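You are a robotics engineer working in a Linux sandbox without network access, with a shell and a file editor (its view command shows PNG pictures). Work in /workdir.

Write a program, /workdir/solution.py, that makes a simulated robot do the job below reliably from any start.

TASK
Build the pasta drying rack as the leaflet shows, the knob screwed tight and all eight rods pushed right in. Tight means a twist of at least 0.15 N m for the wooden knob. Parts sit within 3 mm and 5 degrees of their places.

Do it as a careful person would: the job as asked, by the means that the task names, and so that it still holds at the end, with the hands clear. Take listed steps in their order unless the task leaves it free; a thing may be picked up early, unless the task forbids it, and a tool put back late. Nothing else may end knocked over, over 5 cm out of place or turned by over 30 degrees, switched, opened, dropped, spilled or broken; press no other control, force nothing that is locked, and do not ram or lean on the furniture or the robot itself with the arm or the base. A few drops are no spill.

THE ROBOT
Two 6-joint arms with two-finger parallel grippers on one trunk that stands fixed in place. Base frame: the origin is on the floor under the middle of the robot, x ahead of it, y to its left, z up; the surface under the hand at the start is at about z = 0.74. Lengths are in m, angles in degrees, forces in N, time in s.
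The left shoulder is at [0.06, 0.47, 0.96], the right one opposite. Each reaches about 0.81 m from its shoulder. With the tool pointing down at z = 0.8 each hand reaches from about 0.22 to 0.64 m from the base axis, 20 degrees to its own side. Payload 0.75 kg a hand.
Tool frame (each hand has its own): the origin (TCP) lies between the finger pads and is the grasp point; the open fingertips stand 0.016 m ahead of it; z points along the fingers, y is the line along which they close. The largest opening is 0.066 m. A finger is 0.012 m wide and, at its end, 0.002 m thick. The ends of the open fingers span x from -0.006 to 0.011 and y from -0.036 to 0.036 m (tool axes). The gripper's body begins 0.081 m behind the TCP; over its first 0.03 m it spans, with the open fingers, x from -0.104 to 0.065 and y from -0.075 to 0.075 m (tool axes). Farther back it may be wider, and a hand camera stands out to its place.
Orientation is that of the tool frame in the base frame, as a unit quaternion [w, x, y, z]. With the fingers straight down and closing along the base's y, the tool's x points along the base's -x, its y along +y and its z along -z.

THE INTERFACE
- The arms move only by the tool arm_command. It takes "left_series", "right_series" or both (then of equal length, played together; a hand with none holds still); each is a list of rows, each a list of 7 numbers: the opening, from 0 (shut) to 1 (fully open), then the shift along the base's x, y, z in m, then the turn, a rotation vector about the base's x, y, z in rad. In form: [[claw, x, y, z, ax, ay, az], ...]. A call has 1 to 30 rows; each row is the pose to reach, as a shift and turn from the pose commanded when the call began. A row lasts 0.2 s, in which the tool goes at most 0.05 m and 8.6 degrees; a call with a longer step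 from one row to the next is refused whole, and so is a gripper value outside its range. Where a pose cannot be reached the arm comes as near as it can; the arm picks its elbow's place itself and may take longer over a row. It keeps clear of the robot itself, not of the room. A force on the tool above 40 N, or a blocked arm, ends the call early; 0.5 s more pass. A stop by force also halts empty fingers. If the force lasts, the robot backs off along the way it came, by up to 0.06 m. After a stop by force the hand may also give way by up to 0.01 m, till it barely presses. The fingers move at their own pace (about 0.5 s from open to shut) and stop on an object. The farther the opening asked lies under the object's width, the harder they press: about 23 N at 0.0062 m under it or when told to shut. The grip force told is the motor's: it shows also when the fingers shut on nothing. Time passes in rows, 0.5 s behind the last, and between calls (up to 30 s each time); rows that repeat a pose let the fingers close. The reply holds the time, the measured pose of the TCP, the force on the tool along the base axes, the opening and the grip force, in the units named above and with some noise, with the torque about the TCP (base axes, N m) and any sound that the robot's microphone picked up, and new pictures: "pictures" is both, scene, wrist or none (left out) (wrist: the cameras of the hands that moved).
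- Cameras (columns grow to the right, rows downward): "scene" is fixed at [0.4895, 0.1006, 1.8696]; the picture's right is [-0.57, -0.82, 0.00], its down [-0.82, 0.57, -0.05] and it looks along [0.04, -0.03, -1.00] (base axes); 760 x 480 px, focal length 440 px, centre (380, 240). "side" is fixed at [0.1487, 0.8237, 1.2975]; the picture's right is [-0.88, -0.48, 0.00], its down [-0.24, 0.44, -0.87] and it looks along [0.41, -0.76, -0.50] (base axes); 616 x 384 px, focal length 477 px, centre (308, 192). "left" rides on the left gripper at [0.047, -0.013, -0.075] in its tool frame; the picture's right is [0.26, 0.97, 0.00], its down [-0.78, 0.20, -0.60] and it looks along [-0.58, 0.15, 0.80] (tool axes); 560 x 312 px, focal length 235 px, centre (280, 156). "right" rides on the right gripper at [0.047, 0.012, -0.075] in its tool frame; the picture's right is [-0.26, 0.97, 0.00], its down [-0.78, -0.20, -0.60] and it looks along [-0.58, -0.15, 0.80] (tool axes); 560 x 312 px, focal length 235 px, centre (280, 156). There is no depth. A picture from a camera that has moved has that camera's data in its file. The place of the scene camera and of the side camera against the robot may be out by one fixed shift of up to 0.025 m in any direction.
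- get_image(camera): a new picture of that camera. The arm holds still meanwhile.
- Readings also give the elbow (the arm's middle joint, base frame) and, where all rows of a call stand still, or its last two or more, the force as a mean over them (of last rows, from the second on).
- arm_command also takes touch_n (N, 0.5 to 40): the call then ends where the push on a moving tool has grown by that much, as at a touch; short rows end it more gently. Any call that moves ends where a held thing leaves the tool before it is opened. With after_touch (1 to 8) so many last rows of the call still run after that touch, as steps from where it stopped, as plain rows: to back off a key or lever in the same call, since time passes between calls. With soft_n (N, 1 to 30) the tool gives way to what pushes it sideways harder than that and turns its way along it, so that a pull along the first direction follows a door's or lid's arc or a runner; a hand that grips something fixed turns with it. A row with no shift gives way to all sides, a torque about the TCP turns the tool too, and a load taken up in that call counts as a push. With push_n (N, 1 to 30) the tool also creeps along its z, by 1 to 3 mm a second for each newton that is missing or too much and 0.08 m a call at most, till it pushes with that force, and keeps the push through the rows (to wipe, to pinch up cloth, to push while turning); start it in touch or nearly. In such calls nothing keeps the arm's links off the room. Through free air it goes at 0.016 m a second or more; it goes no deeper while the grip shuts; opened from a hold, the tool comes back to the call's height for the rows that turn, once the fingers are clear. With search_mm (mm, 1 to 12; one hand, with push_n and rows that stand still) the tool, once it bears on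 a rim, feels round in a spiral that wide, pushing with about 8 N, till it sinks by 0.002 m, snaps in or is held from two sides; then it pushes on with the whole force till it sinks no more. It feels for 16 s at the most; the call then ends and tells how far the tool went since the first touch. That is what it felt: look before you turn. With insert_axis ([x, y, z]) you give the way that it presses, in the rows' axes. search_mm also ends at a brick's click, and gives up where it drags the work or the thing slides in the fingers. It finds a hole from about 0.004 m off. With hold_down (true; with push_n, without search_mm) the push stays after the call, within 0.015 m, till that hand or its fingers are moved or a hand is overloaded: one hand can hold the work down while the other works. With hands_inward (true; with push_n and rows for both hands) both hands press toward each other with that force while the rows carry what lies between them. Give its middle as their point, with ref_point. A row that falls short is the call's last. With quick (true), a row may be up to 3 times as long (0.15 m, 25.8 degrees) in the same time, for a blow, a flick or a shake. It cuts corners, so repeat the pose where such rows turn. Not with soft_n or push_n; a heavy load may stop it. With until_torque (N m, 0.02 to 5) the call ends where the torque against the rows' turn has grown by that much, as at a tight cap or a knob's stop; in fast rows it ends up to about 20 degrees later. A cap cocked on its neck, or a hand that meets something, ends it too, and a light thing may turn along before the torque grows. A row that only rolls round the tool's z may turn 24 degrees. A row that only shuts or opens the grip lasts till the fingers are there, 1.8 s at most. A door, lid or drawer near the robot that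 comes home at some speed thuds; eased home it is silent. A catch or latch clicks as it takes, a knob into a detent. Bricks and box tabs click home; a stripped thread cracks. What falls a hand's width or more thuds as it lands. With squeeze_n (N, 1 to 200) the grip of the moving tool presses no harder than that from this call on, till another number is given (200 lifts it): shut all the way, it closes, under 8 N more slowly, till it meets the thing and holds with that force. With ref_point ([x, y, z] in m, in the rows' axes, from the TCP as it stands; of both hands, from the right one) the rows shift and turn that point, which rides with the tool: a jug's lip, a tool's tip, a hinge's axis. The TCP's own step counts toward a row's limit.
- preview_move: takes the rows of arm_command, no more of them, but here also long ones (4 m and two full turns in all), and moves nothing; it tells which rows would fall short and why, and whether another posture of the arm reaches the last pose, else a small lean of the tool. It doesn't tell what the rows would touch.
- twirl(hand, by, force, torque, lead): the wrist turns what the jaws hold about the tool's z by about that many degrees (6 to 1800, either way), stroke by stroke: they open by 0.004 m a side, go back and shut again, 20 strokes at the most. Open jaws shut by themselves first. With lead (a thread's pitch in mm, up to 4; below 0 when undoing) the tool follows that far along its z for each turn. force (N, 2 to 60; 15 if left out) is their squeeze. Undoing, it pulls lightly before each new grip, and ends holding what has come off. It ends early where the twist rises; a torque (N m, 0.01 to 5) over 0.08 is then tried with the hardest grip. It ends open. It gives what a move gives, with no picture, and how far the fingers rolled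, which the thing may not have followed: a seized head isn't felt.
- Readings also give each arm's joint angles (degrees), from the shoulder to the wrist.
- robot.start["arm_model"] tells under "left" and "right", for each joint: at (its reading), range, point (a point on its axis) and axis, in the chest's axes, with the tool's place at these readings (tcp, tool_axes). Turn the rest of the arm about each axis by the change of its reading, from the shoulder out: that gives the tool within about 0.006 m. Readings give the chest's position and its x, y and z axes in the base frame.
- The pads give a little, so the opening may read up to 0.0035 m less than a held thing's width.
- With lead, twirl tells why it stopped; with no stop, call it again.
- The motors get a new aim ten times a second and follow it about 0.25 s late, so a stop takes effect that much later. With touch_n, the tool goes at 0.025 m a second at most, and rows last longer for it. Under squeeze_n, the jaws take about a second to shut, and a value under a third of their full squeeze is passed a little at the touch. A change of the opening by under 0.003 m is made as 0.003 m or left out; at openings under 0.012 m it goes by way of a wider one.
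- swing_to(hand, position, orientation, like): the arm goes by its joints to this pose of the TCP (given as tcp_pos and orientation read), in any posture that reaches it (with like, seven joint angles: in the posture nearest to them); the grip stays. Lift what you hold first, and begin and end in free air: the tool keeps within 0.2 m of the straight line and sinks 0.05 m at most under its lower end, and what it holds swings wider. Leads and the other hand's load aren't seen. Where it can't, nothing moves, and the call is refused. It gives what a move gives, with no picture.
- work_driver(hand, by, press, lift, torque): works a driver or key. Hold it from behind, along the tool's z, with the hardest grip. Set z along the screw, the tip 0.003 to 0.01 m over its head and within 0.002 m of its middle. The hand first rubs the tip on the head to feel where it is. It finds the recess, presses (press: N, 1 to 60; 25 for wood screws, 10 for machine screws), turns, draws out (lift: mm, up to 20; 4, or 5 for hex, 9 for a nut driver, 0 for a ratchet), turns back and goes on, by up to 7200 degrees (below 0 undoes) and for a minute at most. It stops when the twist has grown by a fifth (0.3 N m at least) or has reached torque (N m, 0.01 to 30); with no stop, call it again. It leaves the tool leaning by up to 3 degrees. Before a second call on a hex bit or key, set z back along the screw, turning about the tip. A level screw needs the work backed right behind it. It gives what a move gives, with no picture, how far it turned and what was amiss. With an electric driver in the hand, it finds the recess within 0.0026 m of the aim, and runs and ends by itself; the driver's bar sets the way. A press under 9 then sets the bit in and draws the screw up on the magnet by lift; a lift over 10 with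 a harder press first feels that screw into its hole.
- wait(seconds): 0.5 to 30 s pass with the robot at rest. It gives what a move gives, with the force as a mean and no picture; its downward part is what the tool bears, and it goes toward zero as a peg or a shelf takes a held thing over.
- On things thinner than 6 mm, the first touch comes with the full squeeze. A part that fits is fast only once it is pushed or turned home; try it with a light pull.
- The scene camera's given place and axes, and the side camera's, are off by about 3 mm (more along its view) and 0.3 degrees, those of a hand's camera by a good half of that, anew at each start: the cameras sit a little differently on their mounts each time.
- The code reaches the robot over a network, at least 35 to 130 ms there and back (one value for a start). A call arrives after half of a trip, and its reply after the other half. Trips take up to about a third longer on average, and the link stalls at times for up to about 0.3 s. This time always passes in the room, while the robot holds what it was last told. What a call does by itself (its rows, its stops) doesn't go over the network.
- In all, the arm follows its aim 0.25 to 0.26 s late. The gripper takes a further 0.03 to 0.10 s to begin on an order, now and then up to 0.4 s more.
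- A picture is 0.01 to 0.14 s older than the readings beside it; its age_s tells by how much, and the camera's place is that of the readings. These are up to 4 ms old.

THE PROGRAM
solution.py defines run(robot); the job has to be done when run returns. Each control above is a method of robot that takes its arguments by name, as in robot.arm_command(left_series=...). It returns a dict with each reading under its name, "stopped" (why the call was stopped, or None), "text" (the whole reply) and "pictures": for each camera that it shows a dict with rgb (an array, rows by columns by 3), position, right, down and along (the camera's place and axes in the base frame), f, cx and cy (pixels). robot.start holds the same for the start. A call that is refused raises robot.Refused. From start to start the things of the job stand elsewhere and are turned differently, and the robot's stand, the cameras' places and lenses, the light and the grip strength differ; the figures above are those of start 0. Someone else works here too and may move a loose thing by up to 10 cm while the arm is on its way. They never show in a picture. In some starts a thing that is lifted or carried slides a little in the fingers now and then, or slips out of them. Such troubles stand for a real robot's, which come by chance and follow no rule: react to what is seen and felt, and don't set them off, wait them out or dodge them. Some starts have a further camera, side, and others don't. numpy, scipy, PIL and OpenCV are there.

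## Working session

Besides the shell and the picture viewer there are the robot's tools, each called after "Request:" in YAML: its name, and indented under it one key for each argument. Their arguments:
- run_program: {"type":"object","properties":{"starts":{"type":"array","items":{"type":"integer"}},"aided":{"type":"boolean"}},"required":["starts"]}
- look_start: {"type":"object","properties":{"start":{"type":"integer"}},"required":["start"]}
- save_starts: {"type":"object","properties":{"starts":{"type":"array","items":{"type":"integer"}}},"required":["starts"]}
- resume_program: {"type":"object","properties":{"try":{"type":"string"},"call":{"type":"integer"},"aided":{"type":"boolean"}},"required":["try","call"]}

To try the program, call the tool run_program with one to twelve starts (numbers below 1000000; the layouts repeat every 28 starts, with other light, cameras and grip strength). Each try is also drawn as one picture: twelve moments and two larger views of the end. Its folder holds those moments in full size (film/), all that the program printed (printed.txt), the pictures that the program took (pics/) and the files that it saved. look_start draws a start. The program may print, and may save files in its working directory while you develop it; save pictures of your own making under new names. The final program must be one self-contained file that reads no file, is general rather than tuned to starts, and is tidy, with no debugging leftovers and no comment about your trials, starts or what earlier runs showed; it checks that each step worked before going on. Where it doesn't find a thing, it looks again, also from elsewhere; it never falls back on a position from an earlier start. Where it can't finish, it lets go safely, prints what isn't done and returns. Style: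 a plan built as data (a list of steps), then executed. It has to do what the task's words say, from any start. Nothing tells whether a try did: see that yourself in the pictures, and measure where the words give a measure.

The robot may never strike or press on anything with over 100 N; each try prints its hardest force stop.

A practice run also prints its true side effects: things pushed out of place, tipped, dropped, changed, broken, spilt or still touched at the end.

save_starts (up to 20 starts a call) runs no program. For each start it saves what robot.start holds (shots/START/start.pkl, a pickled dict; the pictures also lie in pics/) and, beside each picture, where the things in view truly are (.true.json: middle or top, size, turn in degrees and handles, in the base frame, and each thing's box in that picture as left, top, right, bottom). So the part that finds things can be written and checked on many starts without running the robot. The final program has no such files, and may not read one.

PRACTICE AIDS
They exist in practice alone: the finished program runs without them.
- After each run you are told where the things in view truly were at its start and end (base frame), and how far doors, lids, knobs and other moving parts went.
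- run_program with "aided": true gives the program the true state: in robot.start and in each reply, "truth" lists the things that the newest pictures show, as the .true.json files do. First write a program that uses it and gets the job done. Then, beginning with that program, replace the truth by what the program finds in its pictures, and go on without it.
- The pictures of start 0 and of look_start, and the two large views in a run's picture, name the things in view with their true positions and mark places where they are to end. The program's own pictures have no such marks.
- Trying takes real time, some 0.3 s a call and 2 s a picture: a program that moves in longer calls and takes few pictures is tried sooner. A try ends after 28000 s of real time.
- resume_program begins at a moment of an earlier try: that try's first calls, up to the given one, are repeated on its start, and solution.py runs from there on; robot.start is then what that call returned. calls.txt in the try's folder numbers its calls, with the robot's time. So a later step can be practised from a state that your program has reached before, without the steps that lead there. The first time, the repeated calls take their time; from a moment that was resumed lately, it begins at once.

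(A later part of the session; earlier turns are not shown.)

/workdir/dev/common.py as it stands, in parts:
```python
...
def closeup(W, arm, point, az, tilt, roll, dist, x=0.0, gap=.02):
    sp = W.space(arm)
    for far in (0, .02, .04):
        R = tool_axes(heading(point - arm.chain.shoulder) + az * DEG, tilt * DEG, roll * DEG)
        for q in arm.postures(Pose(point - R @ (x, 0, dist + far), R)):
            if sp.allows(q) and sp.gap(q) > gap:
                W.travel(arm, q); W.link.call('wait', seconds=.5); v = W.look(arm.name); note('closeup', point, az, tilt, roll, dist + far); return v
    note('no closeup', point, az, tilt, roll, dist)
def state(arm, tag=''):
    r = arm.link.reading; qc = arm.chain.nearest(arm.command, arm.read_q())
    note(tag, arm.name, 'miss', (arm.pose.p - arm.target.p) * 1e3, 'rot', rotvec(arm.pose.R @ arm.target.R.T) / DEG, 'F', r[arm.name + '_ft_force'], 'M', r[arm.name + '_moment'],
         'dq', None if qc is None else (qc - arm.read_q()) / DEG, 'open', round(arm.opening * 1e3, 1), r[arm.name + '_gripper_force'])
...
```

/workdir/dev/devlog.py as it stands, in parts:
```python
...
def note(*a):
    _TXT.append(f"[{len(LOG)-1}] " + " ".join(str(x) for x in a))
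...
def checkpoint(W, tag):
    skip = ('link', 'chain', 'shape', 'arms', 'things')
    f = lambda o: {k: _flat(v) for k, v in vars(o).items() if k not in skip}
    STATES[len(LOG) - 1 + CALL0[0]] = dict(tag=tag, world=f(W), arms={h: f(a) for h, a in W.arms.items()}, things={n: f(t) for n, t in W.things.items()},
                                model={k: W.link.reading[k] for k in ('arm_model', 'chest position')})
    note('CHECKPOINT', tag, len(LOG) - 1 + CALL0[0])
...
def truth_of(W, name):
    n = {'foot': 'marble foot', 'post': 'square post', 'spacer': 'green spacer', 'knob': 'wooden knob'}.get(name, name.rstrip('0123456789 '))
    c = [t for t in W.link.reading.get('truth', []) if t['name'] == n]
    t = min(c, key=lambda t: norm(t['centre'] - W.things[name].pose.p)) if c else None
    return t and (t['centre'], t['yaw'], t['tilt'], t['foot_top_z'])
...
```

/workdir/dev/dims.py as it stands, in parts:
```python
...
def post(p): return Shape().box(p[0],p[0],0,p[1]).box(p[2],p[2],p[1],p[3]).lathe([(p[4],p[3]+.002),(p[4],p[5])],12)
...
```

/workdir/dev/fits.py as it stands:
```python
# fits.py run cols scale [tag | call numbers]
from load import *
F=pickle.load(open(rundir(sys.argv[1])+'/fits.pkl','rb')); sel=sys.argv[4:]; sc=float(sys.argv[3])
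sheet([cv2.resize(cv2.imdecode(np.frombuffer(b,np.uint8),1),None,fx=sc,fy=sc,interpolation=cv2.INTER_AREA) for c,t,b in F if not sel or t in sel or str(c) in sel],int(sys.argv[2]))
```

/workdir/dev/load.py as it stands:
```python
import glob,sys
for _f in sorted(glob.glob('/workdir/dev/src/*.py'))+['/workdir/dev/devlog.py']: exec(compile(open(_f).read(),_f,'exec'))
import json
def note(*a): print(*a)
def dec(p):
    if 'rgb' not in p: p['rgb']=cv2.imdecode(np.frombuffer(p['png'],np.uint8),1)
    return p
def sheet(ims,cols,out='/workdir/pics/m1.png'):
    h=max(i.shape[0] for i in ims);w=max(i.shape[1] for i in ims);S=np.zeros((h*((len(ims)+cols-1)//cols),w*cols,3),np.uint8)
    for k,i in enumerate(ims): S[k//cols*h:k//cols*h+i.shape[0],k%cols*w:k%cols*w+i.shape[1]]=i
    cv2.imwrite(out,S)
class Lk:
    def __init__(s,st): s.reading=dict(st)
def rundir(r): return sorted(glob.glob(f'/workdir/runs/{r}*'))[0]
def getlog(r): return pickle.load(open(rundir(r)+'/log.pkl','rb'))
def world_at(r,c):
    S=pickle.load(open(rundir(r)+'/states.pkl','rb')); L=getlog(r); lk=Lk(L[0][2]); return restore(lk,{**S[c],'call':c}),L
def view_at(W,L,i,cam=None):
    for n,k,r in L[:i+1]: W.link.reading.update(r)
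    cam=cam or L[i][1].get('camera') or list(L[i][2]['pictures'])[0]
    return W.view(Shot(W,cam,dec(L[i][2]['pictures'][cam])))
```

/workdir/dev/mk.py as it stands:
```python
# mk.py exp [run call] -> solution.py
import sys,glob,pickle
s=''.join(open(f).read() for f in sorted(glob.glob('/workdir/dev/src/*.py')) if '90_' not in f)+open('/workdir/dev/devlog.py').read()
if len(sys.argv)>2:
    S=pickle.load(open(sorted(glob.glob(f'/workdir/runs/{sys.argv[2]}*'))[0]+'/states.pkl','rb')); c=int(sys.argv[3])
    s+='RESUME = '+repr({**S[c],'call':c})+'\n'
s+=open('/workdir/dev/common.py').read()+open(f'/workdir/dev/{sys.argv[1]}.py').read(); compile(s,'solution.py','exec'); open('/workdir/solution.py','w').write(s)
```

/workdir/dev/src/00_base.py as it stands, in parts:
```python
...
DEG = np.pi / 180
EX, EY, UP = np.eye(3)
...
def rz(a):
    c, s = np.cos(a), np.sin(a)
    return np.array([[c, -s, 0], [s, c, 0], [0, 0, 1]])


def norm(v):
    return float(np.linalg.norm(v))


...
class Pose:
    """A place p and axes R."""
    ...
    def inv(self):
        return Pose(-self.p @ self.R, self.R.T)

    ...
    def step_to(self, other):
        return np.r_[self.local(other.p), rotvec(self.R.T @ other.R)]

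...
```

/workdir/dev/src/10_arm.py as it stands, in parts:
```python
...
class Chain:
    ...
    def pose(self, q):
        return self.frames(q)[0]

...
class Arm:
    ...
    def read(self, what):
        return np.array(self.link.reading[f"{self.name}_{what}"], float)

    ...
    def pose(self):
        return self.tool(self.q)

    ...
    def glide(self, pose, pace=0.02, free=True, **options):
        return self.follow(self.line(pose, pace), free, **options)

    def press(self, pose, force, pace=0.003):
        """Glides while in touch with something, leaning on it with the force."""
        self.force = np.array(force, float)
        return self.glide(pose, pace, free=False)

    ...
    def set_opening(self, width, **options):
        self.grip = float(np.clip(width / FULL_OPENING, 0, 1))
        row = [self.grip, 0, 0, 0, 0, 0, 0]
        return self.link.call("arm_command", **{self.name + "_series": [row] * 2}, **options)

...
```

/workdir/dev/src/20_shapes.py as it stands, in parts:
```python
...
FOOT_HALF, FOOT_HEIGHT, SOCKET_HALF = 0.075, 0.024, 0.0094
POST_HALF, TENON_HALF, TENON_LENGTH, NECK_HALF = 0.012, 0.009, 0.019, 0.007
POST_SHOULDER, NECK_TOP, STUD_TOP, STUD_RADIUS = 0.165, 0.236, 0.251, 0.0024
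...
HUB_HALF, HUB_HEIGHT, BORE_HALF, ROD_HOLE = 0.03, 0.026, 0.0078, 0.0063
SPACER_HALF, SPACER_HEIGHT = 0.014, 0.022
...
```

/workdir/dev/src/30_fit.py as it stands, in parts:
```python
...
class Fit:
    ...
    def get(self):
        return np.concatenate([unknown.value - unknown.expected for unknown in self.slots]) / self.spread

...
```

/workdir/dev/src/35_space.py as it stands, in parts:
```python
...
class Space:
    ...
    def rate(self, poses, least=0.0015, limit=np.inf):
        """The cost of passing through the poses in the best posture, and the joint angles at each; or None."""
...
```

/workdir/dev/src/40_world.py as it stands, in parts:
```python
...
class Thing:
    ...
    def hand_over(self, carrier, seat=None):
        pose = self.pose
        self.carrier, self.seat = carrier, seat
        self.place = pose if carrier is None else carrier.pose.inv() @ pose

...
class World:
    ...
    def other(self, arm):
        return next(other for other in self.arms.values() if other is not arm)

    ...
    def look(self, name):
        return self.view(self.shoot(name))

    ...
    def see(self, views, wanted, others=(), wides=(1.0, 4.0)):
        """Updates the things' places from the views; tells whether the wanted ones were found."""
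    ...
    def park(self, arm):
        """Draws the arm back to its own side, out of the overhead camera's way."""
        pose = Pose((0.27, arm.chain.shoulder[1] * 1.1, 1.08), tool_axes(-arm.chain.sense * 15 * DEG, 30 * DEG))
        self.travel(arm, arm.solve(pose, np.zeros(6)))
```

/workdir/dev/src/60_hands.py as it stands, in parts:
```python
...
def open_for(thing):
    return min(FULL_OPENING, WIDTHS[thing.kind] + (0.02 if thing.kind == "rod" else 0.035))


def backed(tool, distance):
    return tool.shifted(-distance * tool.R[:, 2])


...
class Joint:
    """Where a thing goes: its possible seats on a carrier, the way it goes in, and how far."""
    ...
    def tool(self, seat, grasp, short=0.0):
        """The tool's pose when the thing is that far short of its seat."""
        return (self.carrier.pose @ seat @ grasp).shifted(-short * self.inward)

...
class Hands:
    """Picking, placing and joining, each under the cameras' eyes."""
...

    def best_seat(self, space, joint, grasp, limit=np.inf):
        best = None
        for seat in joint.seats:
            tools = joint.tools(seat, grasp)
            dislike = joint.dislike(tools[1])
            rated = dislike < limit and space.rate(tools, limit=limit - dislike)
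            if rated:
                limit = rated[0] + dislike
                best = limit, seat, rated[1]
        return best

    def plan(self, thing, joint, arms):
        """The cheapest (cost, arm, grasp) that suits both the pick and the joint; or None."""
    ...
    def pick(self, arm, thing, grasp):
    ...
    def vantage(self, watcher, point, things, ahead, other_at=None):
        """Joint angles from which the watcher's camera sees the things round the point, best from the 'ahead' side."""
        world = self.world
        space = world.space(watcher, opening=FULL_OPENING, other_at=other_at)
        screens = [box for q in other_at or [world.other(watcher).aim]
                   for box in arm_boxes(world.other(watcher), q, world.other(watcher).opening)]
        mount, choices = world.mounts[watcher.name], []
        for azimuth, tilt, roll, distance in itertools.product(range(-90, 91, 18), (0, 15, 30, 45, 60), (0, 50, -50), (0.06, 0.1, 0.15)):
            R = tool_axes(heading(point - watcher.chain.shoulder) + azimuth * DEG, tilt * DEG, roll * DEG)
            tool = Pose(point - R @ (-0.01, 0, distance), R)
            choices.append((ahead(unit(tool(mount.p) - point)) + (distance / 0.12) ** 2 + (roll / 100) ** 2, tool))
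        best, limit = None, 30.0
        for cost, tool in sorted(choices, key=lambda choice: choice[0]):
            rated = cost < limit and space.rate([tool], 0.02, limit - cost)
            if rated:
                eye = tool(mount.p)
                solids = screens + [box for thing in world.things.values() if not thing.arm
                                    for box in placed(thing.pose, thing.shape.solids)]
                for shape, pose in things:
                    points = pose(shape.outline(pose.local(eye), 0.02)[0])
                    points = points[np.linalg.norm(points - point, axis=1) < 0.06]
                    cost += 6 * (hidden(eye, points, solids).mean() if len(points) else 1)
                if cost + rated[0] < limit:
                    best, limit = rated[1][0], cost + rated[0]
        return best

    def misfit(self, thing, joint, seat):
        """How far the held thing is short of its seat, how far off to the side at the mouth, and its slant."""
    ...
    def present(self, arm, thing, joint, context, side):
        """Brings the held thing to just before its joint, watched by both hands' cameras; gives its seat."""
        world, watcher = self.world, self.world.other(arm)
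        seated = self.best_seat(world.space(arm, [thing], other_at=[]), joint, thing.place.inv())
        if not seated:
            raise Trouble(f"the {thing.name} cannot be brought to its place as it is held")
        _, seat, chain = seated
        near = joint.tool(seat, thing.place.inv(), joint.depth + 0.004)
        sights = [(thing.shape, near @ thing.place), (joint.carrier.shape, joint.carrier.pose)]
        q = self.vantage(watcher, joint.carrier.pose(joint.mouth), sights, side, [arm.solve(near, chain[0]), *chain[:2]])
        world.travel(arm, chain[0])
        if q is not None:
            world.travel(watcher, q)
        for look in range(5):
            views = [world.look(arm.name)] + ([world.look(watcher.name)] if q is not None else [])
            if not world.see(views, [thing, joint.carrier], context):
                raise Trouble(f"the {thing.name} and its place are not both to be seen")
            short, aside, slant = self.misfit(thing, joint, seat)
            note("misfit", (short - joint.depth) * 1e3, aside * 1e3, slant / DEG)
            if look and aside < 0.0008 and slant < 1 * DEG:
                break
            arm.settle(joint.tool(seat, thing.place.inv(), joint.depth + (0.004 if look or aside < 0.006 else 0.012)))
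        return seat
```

```bash
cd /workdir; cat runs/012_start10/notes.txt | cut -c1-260
```

```text
[5] locate ['right'] 2 {'foot': (0.94, 145, [-1.2, -0.0, -0.1, 0.2, 0.1, 0.2])}
[11] in right miss [ 0.14 -0.14  1.44] rot [ 0.36 -0.29 -0.2 ] F [-2.4, -2.5, 3.0] M [0.27, -0.28, -0.01] dq [-0.03  0.   -0.54  0.08  1.04 -0.14] open 0.0 25.6
[12] drag right miss [-3.24 -2.34  0.84] rot [-0.29  0.33  0.08] F [5.4, -6.8, 6.0] M [0.38, -0.15, 0.08] dq [ 1.59  0.61 -0.5   1.14  1.09  0.12] open 0.0 25.3
[12] ([0.448, -0.013, 0.752], -1.0, 0, [0.74, 0.764])
[13] drag right miss [ 1.37 -4.26  2.15] rot [-0.38 -0.17  0.12] F [12.3, 2.2, 8.2] M [-0.22, -0.04, 0.09] dq [1.9  0.39 0.09 1.71 0.75 0.3 ] open 0.0 24.5
[13] ([0.4, -0.026, 0.752], -3.0, 0, [0.74, 0.764])
[14] drag right miss [ 3.23 -4.01  2.74] rot [-0.23 -0.25  0.02] F [12.7, -0.5, 7.9] M [0.19, -0.04, 0.02] dq [2.07 0.28 0.55 1.71 0.53 0.32] open 0.0 24.9
[14] ([0.345, -0.04, 0.752], -5.0, 0, [0.74, 0.764])
[18] locate ['right'] 5 {'foot': (0.95, 153, [5.9, -3.7, -0.4, 0.2, 0.1, -7.4])}
[20] CHECKPOINT dragged 58
[20] plan 2.0671178986837284 left [-0.   -0.01  0.15] [[-0.    1.    0.  ]
 [ 0.17 -0.    0.98]
 [ 0.98  0.   -0.17]]
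[24] locate ['left'] 1.5 {'post': (0.89, 168, [-1.8, 0.1, 0.8, 0.1, -0.3, 1.9])}
[26] locate ['left'] 1.5 {'post': (0.89, 190, [0.3, 0.3, 0.5, 0.0, -0.0, 0.7])}
[30] locate ['left'] 0.7 {'post': (0.83, 194, [0.4, 0.2, -1.0, 0.0, -0.0, -0.2])}
[30] before closing left miss [-0.07 -0.01 -0.67] rot [-0.16 -0.    0.1 ] F [8.3, -6.3, -2.6] M [0.05, -0.08, 0.06] dq [-0.05 -2.23 -0.05 -0.29 -0.11  0.1 ] open 59.2 0.0
[31] closed left miss [-0.07 -0.01 -0.47] rot [-0.17 -0.02  0.1 ] F [6.5, -5.9, 0.3] M [0.01, -0.14, 0.04] dq [-0.05 -2.21 -0.04 -0.29 -0.12  0.1 ] open 23.1 33.1
[32] lifted left miss [-0.67  0.98 -2.91] rot [-0.06  0.4   0.21] F [-7.2, 5.1, -2.3] M [0.09, -0.04, 0.03] dq [-0.03 -2.06 -0.59 -0.48 -0.21  0.05] open 23.1 32.8
[33] locate ['left'] 1.0 {'post': (0.83, 175, [0.9, -0.7, 0.1, 0.3, 0.2, -0.3])}
[33] CHECKPOINT post picked 71
[40] locate ['left', 'right'] 1.0 {'post': (0.75, 246, [-0.0, -0.1, 0.6, -0.1, -0.1, -0.0]), 'foot': (0.91, 164, [2.0, -0.5, 1.4, -0.3, 0.1, -0.0])}
[40] misfit 21.62121914409568 3.569168451515753 1.3787243652753893
[46] locate ['left', 'right'] 1.0 {'post': (0.81, 275, [0.1, -0.0, -0.2, 0.2, 0.1, -0.1]), 'foot': (0.88, 121, [0.4, 1.8, -0.5, -0.1, -0.1, 0.2])}
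[46] misfit 5.698343676013969 1.861500737103005 0.19827214122781422
[52] locate ['left', 'right'] 1.0 {'post': (0.81, 273, [-0.1, 0.0, 0.2, 0.1, -0.2, 0.0]), 'foot': (0.86, 116, [-0.1, -0.2, -0.1, -0.0, -0.1, 0.0])}
[52] misfit 4.656140968857275 0.6432154232680809 0.25517200493232395
[52] CHECKPOINT post presented 90
[52] ([0.345, -0.04, 0.902], 174.0, 1, [0.767, 1.038]) ([0.345, -0.04, 0.752], -5.0, 0, [0.74, 0.764])
[53] short 16.0 [17.39  1.39  0.25]
[53]  left miss [-0.2  -0.62  1.35] rot [-0.23  0.1   0.02] F [-1.6, 2.0, -1.2] M [-0.01, 0.05, 0.07] dq [-0.06 -1.47 -0.19  0.09  0.1   0.06] open 23.1 33.0
[54] short 12.0 [10.7   0.94  0.18]
[54]  left miss [-0.78 -0.18 -1.29] rot [ 0.03  0.04 -0.17] F [-0.5, -2.1, -3.8] M [-0.19, 0.01, 0.03] dq [-0.03 -1.69 -0.22  0.35  0.07  0.17] open 23.1 32.8
[55] short 6.0 [6.27 0.72 0.45]
[55]  left miss [ 0.61 -0.38  0.25] rot [-0.11  0.26  0.35] F [3.2, -3.1, -2.8] M [-0.09, 0.06, -0.02] dq [-0.05 -1.53 -0.28 -0.18  0.31  0.1 ] open 23.1 32.9
[56] short 0.0 [1.37 1.43 0.5 ]
[56]  left miss [ 0.23 -0.27  1.31] rot [-0.36  0.27  0.21] F [0.0, -0.8, -0.5] M [-0.36, 0.03, -0.1] dq [-0.02 -1.5  -0.3  -0.21  0.02  0.15] open 23.1 33.0
[57] force 4 [1.4  1.24 0.4 ] ([0.345, -0.04, 0.88], 175.0, 0, [0.745, 1.015])
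[57]  left miss [ 0.11 -0.25  1.35] rot [-0.31  0.19  0.16] F [3.9, -3.5, 1.4] M [-0.31, 0.08, -0.18] dq [-0.03 -0.99 -0.04 -0.45 -0.22  0.15] open 23.1 33.2
[58] force 8 [1.47 1.24 0.44] ([0.345, -0.04, 0.88], 175.0, 0, [0.745, 1.015])
[58]  left miss [ 0.13 -0.28  1.42] rot [-0.3   0.22  0.24] F [4.0, -4.1, 5.5] M [-0.22, 0.05, -0.21] dq [-0.05 -0.47  0.17 -0.88 -0.42  0.15] open 23.1 33.3
[59] force 12 [1.57 1.02 0.28] ([0.345, -0.04, 0.88], 175.0, 0, [0.745, 1.015])
[59]  left miss [-0.17 -0.21  1.53] rot [-0.24  0.09  0.1 ] F [2.2, -4.1, 8.3] M [-0.41, 0.05, 0.0] dq [-0.04  0.06  0.44 -1.02 -0.69  0.15] open 23.1 32.8
[60] force 18 [1.69 0.93 0.26] ([0.345, -0.04, 0.88], 175.0, 0, [0.745, 1.015])
[60]  left miss [-0.27 -0.12  1.65] rot [-0.23  0.08  0.1 ] F [2.4, -4.9, 13.8] M [-0.43, 0.05, -0.01] dq [-0.04  0.83  0.79 -1.52 -1.08  0.15] open 23.1 32.8
[61] ([0.345, -0.04, 0.88], 175.0, 0, [0.745, 1.015])
[61] CHECKPOINT post in 99
[61] real 184 cpu 5 sim 242.0
```

View /workdir/runs/012_start10/film.png

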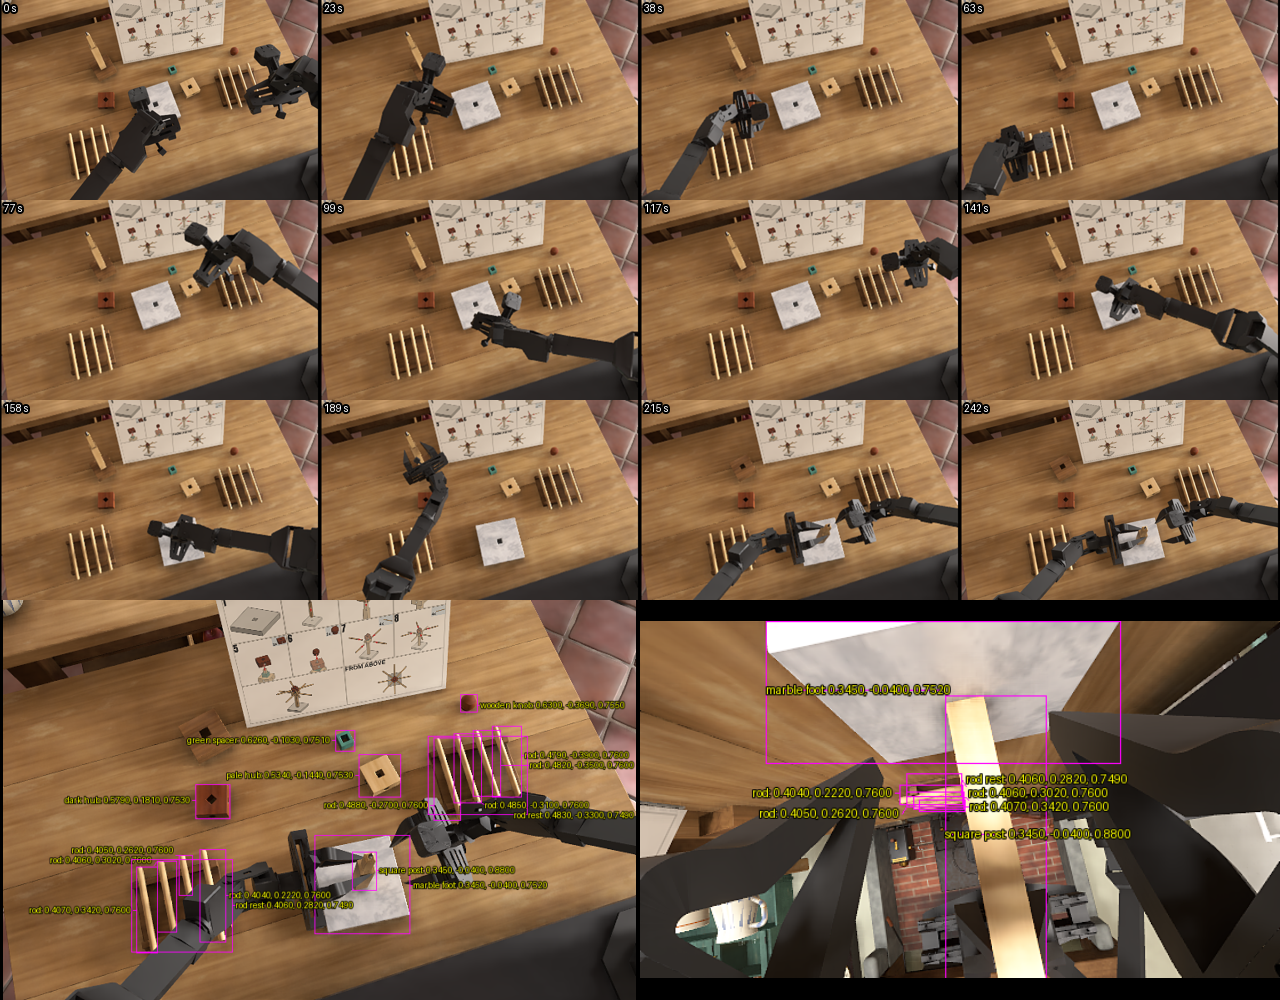

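```bash
cd /workdir
cat >> dev/common.py <<'EOF'
def upright_seats(height, turn=0.0, flips=()):
    return [Pose((0, 0, height + lift), rz(turn + i * np.pi / 2) @ R) for i in range(4) for lift, R in [(0, np.eye(3)), *flips]]
def elevation(wanted, tol): return lambda d: ((np.arcsin(d[2]) - wanted * DEG) / (tol * DEG)) ** 2
def lower(H, arm, thing, joint, seat, shorts, forces):
    for short in shorts:
        arm.press(joint.tool(seat, thing.place.inv(), short), (0, 0, 0)); m = np.array(H.misfit(thing, joint, seat)); note('short', short * 1e3, m * (1e3, 1e3, 1 / DEG), truth_of(H.world, thing.name)); state(arm)
        if m[0] - short > .005: note('STUCK'); return False
    for f in forces:
        arm.press(arm.target, f * joint.inward); note('force', f, np.array(H.misfit(thing, joint, seat)) * (1e3, 1e3, 1 / DEG), truth_of(H.world, thing.name)); state(arm)
    return True
def release(W, arm, thing, joint, seat):
    arm.press(arm.pose, (0, 0, 0)); arm.set_opening(open_for(thing)); thing.hand_over(joint.carrier, seat); thing.place = seat
    arm.glide(backed(arm.target, .045), .008)
EOF
cat > dev/e9.py <<'EOF'
def experiment(W):
    L, R = W.arms['left'], W.arms['right']; T = W.things; foot = T['foot']; post = T['post']; H = Hands(W)
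    J = Joint(foot, upright_seats(FOOT_HEIGHT), -UP, TENON_LENGTH, (0, 0, FOOT_HEIGHT))
    seat = min(J.seats, key=lambda s: norm((foot.pose @ s).step_to(post.pose)))
    release(W, L, post, J, seat); W.see([W.look('left'), W.look('right')], [post]); W.park(L); W.park(R); checkpoint(W, 'post done')
    h = POST_SHOULDER; done = []
    for name, turn_, height in (('pale hub', 0, HUB_HEIGHT), ('spacer', 0, SPACER_HEIGHT), ('dark hub', np.pi / 4, HUB_HEIGHT)):
        t = T[name]; J = Joint(post, upright_seats(h, turn_), -UP, NECK_TOP - h, (0, 0, NECK_TOP), (40 * DEG, 25 * DEG))
        cost, arm, g = H.plan(t, J, [L, R]); note('plan', name, cost, arm.name, g.p, 180 - Pose(R=g.R).lean / DEG)
        W.park(W.other(arm)); H.pick(arm, t, g); W.see([W.look(arm.name)], [t]); checkpoint(W, name + ' picked')
        seat = H.present(arm, t, J, done, elevation(0, 20)); checkpoint(W, name + ' presented'); note(truth_of(W, name), truth_of(W, 'post'))
        if not lower(H, arm, t, J, seat, [s for s in (J.depth - .004, J.depth - .012, J.depth - .03) if s > 0] + [0], (5,)): return
        release(W, arm, t, J, seat); done.append(t); W.see([W.look('left'), W.look('right')], [t], done[:-1]); note(truth_of(W, name)); checkpoint(W, name + ' done'); h += height
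EOF
python3 dev/mk.py e9 012 99
```

```text
(no output)
```

Request:
resume_program:
  try: "012_start10"
  call: 99
  aided: true

```text
start 10: the program ran to its end; ended at 360 s after 65 calls; force stops 0; side effects: sp sleeve is still touched; picture: runs/013_start10/film.png
truly, at the start (base frame, m): marble foot middle [0.506, 0.003, 0.752], turned 2.0 degrees; square post middle [0.716, 0.16, 0.886], turned -76.0 degrees; pale hub middle [0.534, -0.144, 0.753], turned 9.0 degrees; green spacer middle [0.626, -0.103, 0.751], turned -174.0 degrees; dark hub middle [0.579, 0.181, 0.753], turned 166.0 degrees; rod middle [0.407, 0.342, 0.76], turned -91.0 degrees; rod middle [0.406, 0.302, 0.76], turned -91.0 degrees; rod middle [0.405, 0.262, 0.76], turned -91.0 degrees; rod middle [0.404, 0.222, 0.76], turned -91.0 degrees; rod middle [0.488, -0.27, 0.76], turned -94.0 degrees; rod middle [0.485, -0.31, 0.76], turned -94.0 degrees; rod middle [0.482, -0.35, 0.76], turned -94.0 degrees; rod middle [0.479, -0.39, 0.76], turned -94.0 degrees; wooden knob middle [0.63, -0.369, 0.755], turned -165.0 degrees; rod rest middle [0.406, 0.282, 0.749], turned -91.0 degrees; rod rest middle [0.483, -0.33, 0.749], turned -94.0 degrees
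truly, at the end (base frame, m): marble foot middle [0.345, -0.04, 0.752], turned -5.0 degrees; square post middle [0.345, -0.04, 0.88], turned 176.0 degrees; pale hub middle [0.346, -0.04, 0.942], turned -94.0 degrees; green spacer middle [0.626, -0.102, 0.803], turned -173.0 degrees; dark hub middle [0.579, 0.181, 0.753], turned 166.0 degrees; rod middle [0.407, 0.342, 0.76], turned -91.0 degrees; rod middle [0.406, 0.302, 0.76], turned -91.0 degrees; rod middle [0.405, 0.262, 0.76], turned -91.0 degrees; rod middle [0.404, 0.222, 0.76], turned -91.0 degrees; rod middle [0.488, -0.27, 0.76], turned -94.0 degrees; rod middle [0.485, -0.31, 0.76], turned -94.0 degrees; rod middle [0.482, -0.35, 0.76], turned -94.0 degrees; rod middle [0.479, -0.39, 0.76], turned -94.0 degrees; wooden knob middle [0.63, -0.369, 0.755], turned -165.0 degrees; pasta rack leaflet middle [0.792, -0.14, 0.873], turned -95.0 degrees; rod rest middle [0.483, -0.33, 0.749], turned -94.0 degrees
Traceback (most recent call last):
  File "solution.py", line 1475, in run
    experiment(restore(link, RESUME) if RESUME else World(link))
    ~~~~~~~~~~^^^^^^^^^^^^^^^^^^^^^^^^^^^^^^^^^^^^^^^^^^^^^^^^^^
  File "solution.py", line 1524, in experiment
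    seat = H.present(arm, t, J, done, elevation(0, 20)); checkpoint(W, name + ' presented'); note(truth_of(W, name), truth_of(W, 'post'))
  File "solution.py", line 1365, in present
    raise Trouble(f"the {thing.name} cannot be brought to its place as it is held")
<run_path>.Trouble: the spacer cannot be brought to its place as it is held
```

```bash
cd /workdir; cat runs/013_start10/notes.txt | cut -c1-230 | head -60; python3 dev/fits.py 013 3 0.45 locate; python3 - <<'EOF'
import sys; sys.path.insert(0,'/workdir/dev')
from load import *
L=getlog('013')
for n,k,r in L[::-1]:
    c=[t for t in r.get('truth',[]) if 'leaflet' in t['name']]
    if c: print(c[0]); break
EOF
```

```text
[5] locate ['left', 'right'] 1.0 {'post': (0.81, 245, [0.1, -0.1, 0.0, 0.1, -0.2, 0.2]), 'foot': (0.89, 227, [-1.0, -1.3, 0.4, -0.0, 0.0, -0.3])}
[9] CHECKPOINT post done 108
[9] plan pale hub 0.1781320087052543 right [ 0.   -0.    0.02] 30.006377426139323
[14] locate ['right'] 1.5 {'pale hub': (0.85, 168, [-1.0, -2.2, 0.1, -0.5, -0.0, 0.3])}
[16] locate ['right'] 1.5 {'pale hub': (0.86, 216, [-0.0, 0.5, -0.4, 0.0, 0.0, 0.0])}
[21] locate ['right'] 0.7 {'pale hub': (0.81, 224, [0.1, -0.0, -0.2, 0.2, 0.1, 0.0])}
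[21] before closing right miss [0.36 0.18 0.64] rot [ 0.02 -0.1   0.1 ] F [0.4, 2.1, -1.9] M [0.05, -0.17, -0.11] dq [-0.05 -1.81 -0.11  0.25 -0.04  0.09] open 66.0 0.0
[22] closed right miss [0.33 0.15 0.77] rot [ 0.02 -0.12  0.08] F [5.8, 3.9, -1.2] M [0.01, 0.12, 0.0] dq [-0.05 -1.76 -0.17  0.25  0.01  0.09] open 59.2 32.5
[23] lifted right miss [-0.19 -0.33 -2.09] rot [-0.15  0.28  0.13] F [8.5, 3.9, -1.9] M [-0.15, 0.15, 0.15] dq [-0.02 -2.17  0.14  0.33 -0.31  0.01] open 59.2 33.1
[24] locate ['right'] 1.0 {'pale hub': (0.84, 228, [-0.6, 0.6, 0.1, 0.2, -0.1, -0.0])}
[24] CHECKPOINT pale hub picked 123
[29] locate ['right', 'left'] 1.0 {'pale hub': (0.69, 267, [-0.3, 0.2, 1.0, 0.4, -0.4, 0.1]), 'post': (0.73, 59, [-0.1, 0.1, -0.2, 0.0, 0.2, -0.3]), 'foot': (0, 0, [1.4, -0.4, -0.6, -0.1, -0.0, -0.2])}
[29] misfit 25.94358934895233 2.1526846727111457 0.44409413786860846
[35] locate ['right', 'left'] 1.0 {'pale hub': (0.69, 271, [0.0, -0.0, 0.1, 0.0, -0.2, 0.0]), 'post': (0.8, 50, [0.0, -0.0, 0.0, -0.3, -0.2, 0.4]), 'foot': (0, 0, [-0.6, 1.1, -0.6, 0.0, 0.0, 0.7])}
[35] misfit 3.722419563533072 1.7485155512662185 1.2118755854907923
[40] locate ['right', 'left'] 1.0 {'pale hub': (0.68, 263, [-0.1, 0.0, -0.1, -0.0, 0.2, -0.1]), 'post': (0.87, 55, [-0.0, 0.0, 0.1, -0.1, 0.0, -0.2]), 'foot': (0, 0, [-0.0, 0.6, -0.3, 0.1, 0.0, 0.3])}
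[40] misfit 4.0558067711641135 0.29514269419272343 0.41111803779571565
[40] CHECKPOINT pale hub presented 139
[40] ([0.345, -0.04, 1.016], -94.0, 0, [1.003, 1.03]) ([0.345, -0.04, 0.88], 175.0, 0, [0.745, 1.015])
[41] short 66.99999999999997 [69.05  0.7   0.19] ([0.346, -0.039, 1.01], -94.0, 0, [0.997, 1.023])
[41]  right miss [0.33 0.55 2.05] rot [ 0.16  0.01 -0.11] F [2.4, 8.8, 3.0] M [-0.23, 0.02, -0.11] dq [ 0.05 -1.41 -0.02 -0.38 -0.22  0.11] open 59.2 33.0
[42] short 58.999999999999986 [58.73  1.29  0.38] ([0.346, -0.04, 1.0], -95.0, 0, [0.987, 1.013])
[42]  right miss [ 1.21  0.47 -0.28] rot [-0.27 -0.07 -0.26] F [3.1, 10.8, 3.0] M [-0.17, 0.14, -0.15] dq [ 0.05 -1.8   0.12 -0.14 -0.41  0.02] open 59.2 33.6
[43] short 40.99999999999998 [40.55  0.56  0.23] ([0.346, -0.039, 0.982], -94.0, 0, [0.969, 0.995])
[43]  right miss [ 0.3   0.52 -0.44] rot [-0.02  0.05 -0.22] F [3.7, 7.0, 1.4] M [-0.13, 0.11, -0.16] dq [ 0.03 -1.59 -0.19 -0.33 -0.13 -0.09] open 59.2 32.4
[44] short 0.0 [0.93 1.72 0.3 ] ([0.347, -0.039, 0.942], -94.0, 0, [0.929, 0.956])
[44]  right miss [1.   1.49 0.93] rot [-0.27 -0.08  0.11] F [2.5, 9.8, 3.8] M [-0.29, 0.06, -0.11] dq [ 0.   -1.77  0.32 -0.24 -0.46  0.42] open 59.2 33.2
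[45] force 5 [0.93 1.57 0.29] ([0.346, -0.039, 0.942], -94.0, 0, [0.929, 0.955])
[45]  right miss [0.86 1.31 0.92] rot [-0.16 -0.17  0.17] F [2.7, 9.0, 7.0] M [-0.06, 0.17, 0.02] dq [-0.01 -1.08  0.37  0.21 -0.18  0.32] open 59.2 32.6
[50] locate ['left', 'right'] 1.0 {'pale hub': (0.72, 176, [0.1, 0.1, 0.6, -0.2, 0.0, 0.5]), 'post': (0.61, 101, [-0.0, 0.0, 0.2, 0.2, 0.2, -0.1]), 'foot': (0.98, 16, [0.2, 0.5, 0.2, 0.0, 0.0, -0.4])}
[50] ([0.346, -0.04, 0.942], -94.0, 0, [0.929, 0.955])
[50] CHECKPOINT pale hub done 149
[50] plan spacer 0.35732893290637574 right [0.01 0.   0.02] 39.999670167015154
[55] locate ['right'] 1.5 {'spacer': (0.72, 75, [0.9, -0.3, -0.8, -0.0, 0.3, 0.3])}
[57] locate ['right'] 1.5 {'spacer': (0.76, 96, [0.3, -0.4, -0.3, -0.0, 0.1, -0.2])}
[62] locate ['right'] 0.7 {'spacer': (0.86, 134, [0.1, -0.0, 0.1, 0.2, 0.2, 0.1])}
[62] before closing right miss [-0.65  0.15 -3.41] rot [-0.33  0.38  0.29] F [-3.9, -4.8, -1.2] M [0.15, -0.06, 0.14] dq [ 0.03 -2.1  -0.04 -0.57 -0.3   0.67] open 62.9 0.1
[63] closed right miss [ 0.07 -0.23 -2.65] rot [-0.17  0.14 -0.11] F [2.3, 0.7, 0.1] M [0.07, 0.01, 0.03] dq [ 0.03 -2.08 -0.04 -0.07 -0.31 -0.13] open 26.9 33.0
[64] lifted right miss [-0.01  0.8  -0.45] rot [-0.08  0.09  0.25] F [-1.4, -2.1, -1.7] M [0.12, -0.12, 0.14] dq [ 0.02 -1.92 -0.08 -0.46 -0.22  0.47] open 26.9 32.6
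[65] locate ['right'] 1.0 {'spacer': (0.86, 97, [-0.1, -0.2, -0.5, -0.2, 0.0, -0.0])}
[65] CHECKPOINT spacer picked 164
[65] Traceback (most recent call last):
  File "solution.py", line 1475, in run
    experiment(restore(link, RESUME) if RESUME else World(link))
    ~~~~~~~~~~^^^^^^^^^^^^^^^^^^^^^^^^^^^^^^^^^^^^^^^^^^^^^^^^^^
  File "solution.py", line 1524, in experiment
    seat = H.present(arm, t, J, done, elevation(0, 20)); checkpoint(W, name + ' presented'); note(truth_of(W, name), truth_of(W, 'post'))
  File "solution.py", line 1365, in present
    raise Trouble(f"the {thing.name} cannot be brought to its place as it is held")
<run_path>.Trouble: the spacer cannot be brought to its place as it is held

[65] real 187 cpu 8 sim 359.6
{'name': 'pasta rack leaflet', 'centre': [0.792, -0.14, 0.873], 'size': [0.42, 0.193, 0.265], 'yaw': -95.0, 'tilt': 0, 'foot_top_z': [0.74, 1.005]}
```

View /workdir/pics/m1.png

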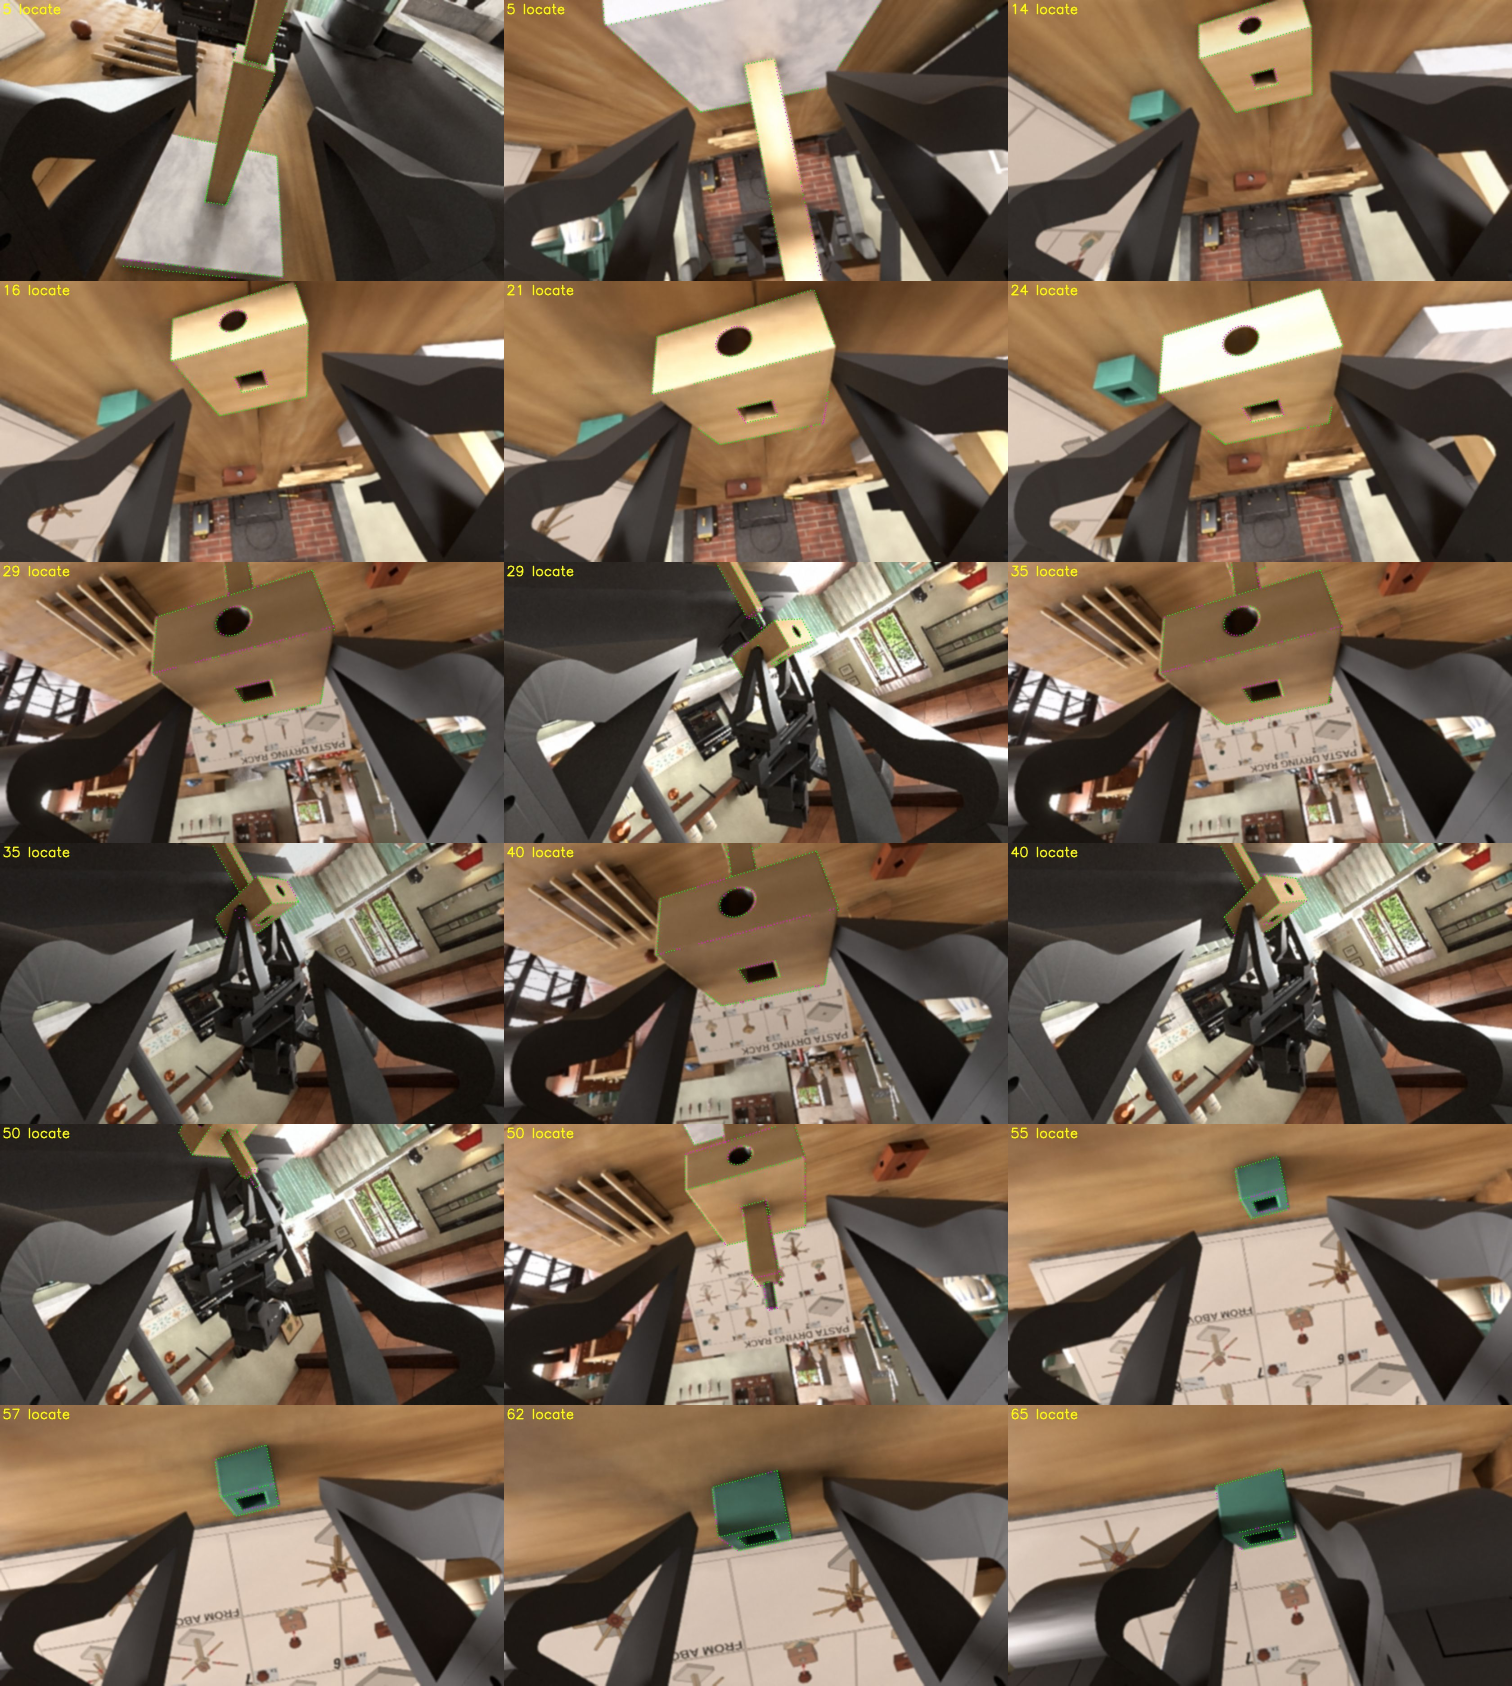

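```bash
cd /workdir
python3 - <<'EOF'
import re
p='/workdir/dev/src/60_hands.py'; s=open(p).read()
s=s.replace("def best_seat(self, space, joint, grasp, limit=np.inf):","def best_seat(self, space, joint, grasp, limit=np.inf, least=0.0015):")
s=s.replace("space.rate(tools, limit=limit - dislike)","space.rate(tools, least, limit - dislike)")
s=s.replace("joint, thing.place.inv())\n        if not seated","joint, thing.place.inv(), least=-0.004)\n        if not seated")
s=s.replace("tool = Pose(point - R @ (-0.01, 0, distance), R)","tool = Pose(point - R @ (0.01 - 0.45 * distance, 0, distance), R)")
open(p,'w').write(s)
EOF
cat > dev/e10.py <<'EOF'
def experiment(W):
    L, R = W.arms['left'], W.arms['right']; T = W.things; foot = T['foot']; post = T['post']; H = Hands(W)
    h = POST_SHOULDER + HUB_HEIGHT; done = [T['pale hub']]
    for name, turn_, height in (('spacer', 0, SPACER_HEIGHT), ('dark hub', np.pi / 4, HUB_HEIGHT)):
        t = T[name]; J = Joint(post, upright_seats(h, turn_), -UP, NECK_TOP - h, (0, 0, NECK_TOP), (40 * DEG, 25 * DEG)); arm = t.arm
        if not arm:
            cost, arm, g = H.plan(t, J, [L, R]); note('plan', name, cost, arm.name, g.p, 180 - Pose(R=g.R).lean / DEG)
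            W.park(W.other(arm)); H.pick(arm, t, g); W.see([W.look(arm.name)], [t]); checkpoint(W, name + ' picked')
        seat = H.present(arm, t, J, done, elevation(0, 20)); checkpoint(W, name + ' presented'); note(truth_of(W, name), truth_of(W, 'post'))
        if not lower(H, arm, t, J, seat, [s for s in (J.depth - .004, J.depth - .012) if s > 0] + [0], (5,)): return
        release(W, arm, t, J, seat); done.append(t); W.see([W.look('left'), W.look('right')], [t], done[:-1]); note(truth_of(W, name)); checkpoint(W, name + ' done'); h += height
    W.park(L)
    closeup(W, R, post.pose((0, 0, .243)), 0, 60, 0, .03, x=-.01)
    closeup(W, R, T['dark hub'].pose((0, 0, .013)), 0, 50, 0, .06, x=-.02)
    W.park(R); checkpoint(W, 'stack done')
EOF
python3 dev/mk.py e10 013 164
```

```text
(no output)
```

Request:
resume_program:
  try: "013_start10"
  call: 164
  aided: true

```text
start 10: the program ran to its end; ended at 446 s after 44 calls; force stops 0; side effects: sp high is still touched; sp high does not stay where it was left; picture: runs/014_start10/film.png
truly, at the start (base frame, m): marble foot middle [0.506, 0.003, 0.752], turned 2.0 degrees; square post middle [0.716, 0.16, 0.886], turned -76.0 degrees; pale hub middle [0.534, -0.144, 0.753], turned 9.0 degrees; green spacer middle [0.626, -0.103, 0.751], turned -174.0 degrees; dark hub middle [0.579, 0.181, 0.753], turned 166.0 degrees; rod middle [0.407, 0.342, 0.76], turned -91.0 degrees; rod middle [0.406, 0.302, 0.76], turned -91.0 degrees; rod middle [0.405, 0.262, 0.76], turned -91.0 degrees; rod middle [0.404, 0.222, 0.76], turned -91.0 degrees; rod middle [0.488, -0.27, 0.76], turned -94.0 degrees; rod middle [0.485, -0.31, 0.76], turned -94.0 degrees; rod middle [0.482, -0.35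, 0.76], turned -94.0 degrees; rod middle [0.479, -0.39, 0.76], turned -94.0 degrees; wooden knob middle [0.63, -0.369, 0.755], turned -165.0 degrees; rod rest middle [0.406, 0.282, 0.749], turned -91.0 degrees; rod rest middle [0.483, -0.33, 0.749], turned -94.0 degrees
truly, at the end (base frame, m): marble foot middle [0.345, -0.04, 0.752], turned -5.0 degrees; square post middle [0.345, -0.041, 0.88], turned 176.0 degrees; pale hub middle [0.345, -0.042, 0.942], turned -94.0 degrees; green spacer middle [0.345, -0.042, 0.966], turned 176.0 degrees; dark hub middle [0.347, -0.042, 1.014], turned 132.0 degrees; rod middle [0.407, 0.342, 0.76], turned -91.0 degrees; rod middle [0.406, 0.302, 0.76], turned -91.0 degrees; rod middle [0.405, 0.262, 0.76], turned -91.0 degrees; rod middle [0.404, 0.222, 0.76], turned -91.0 degrees; rod middle [0.488, -0.27, 0.76], turned -94.0 degrees; rod middle [0.485, -0.31, 0.76], turned -94.0 degrees; rod middle [0.482, -0.35, 0.76], turned -94.0 degrees; rod middle [0.479, -0.39, 0.76], turned -94.0 degrees; wooden knob middle [0.63, -0.369, 0.755], turned -165.0 degrees; rod rest middle [0.483, -0.33, 0.749], turned -94.0 degrees; pasta rack leaflet middle [0.792, -0.14, 0.873], turned -95.0 degrees
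```

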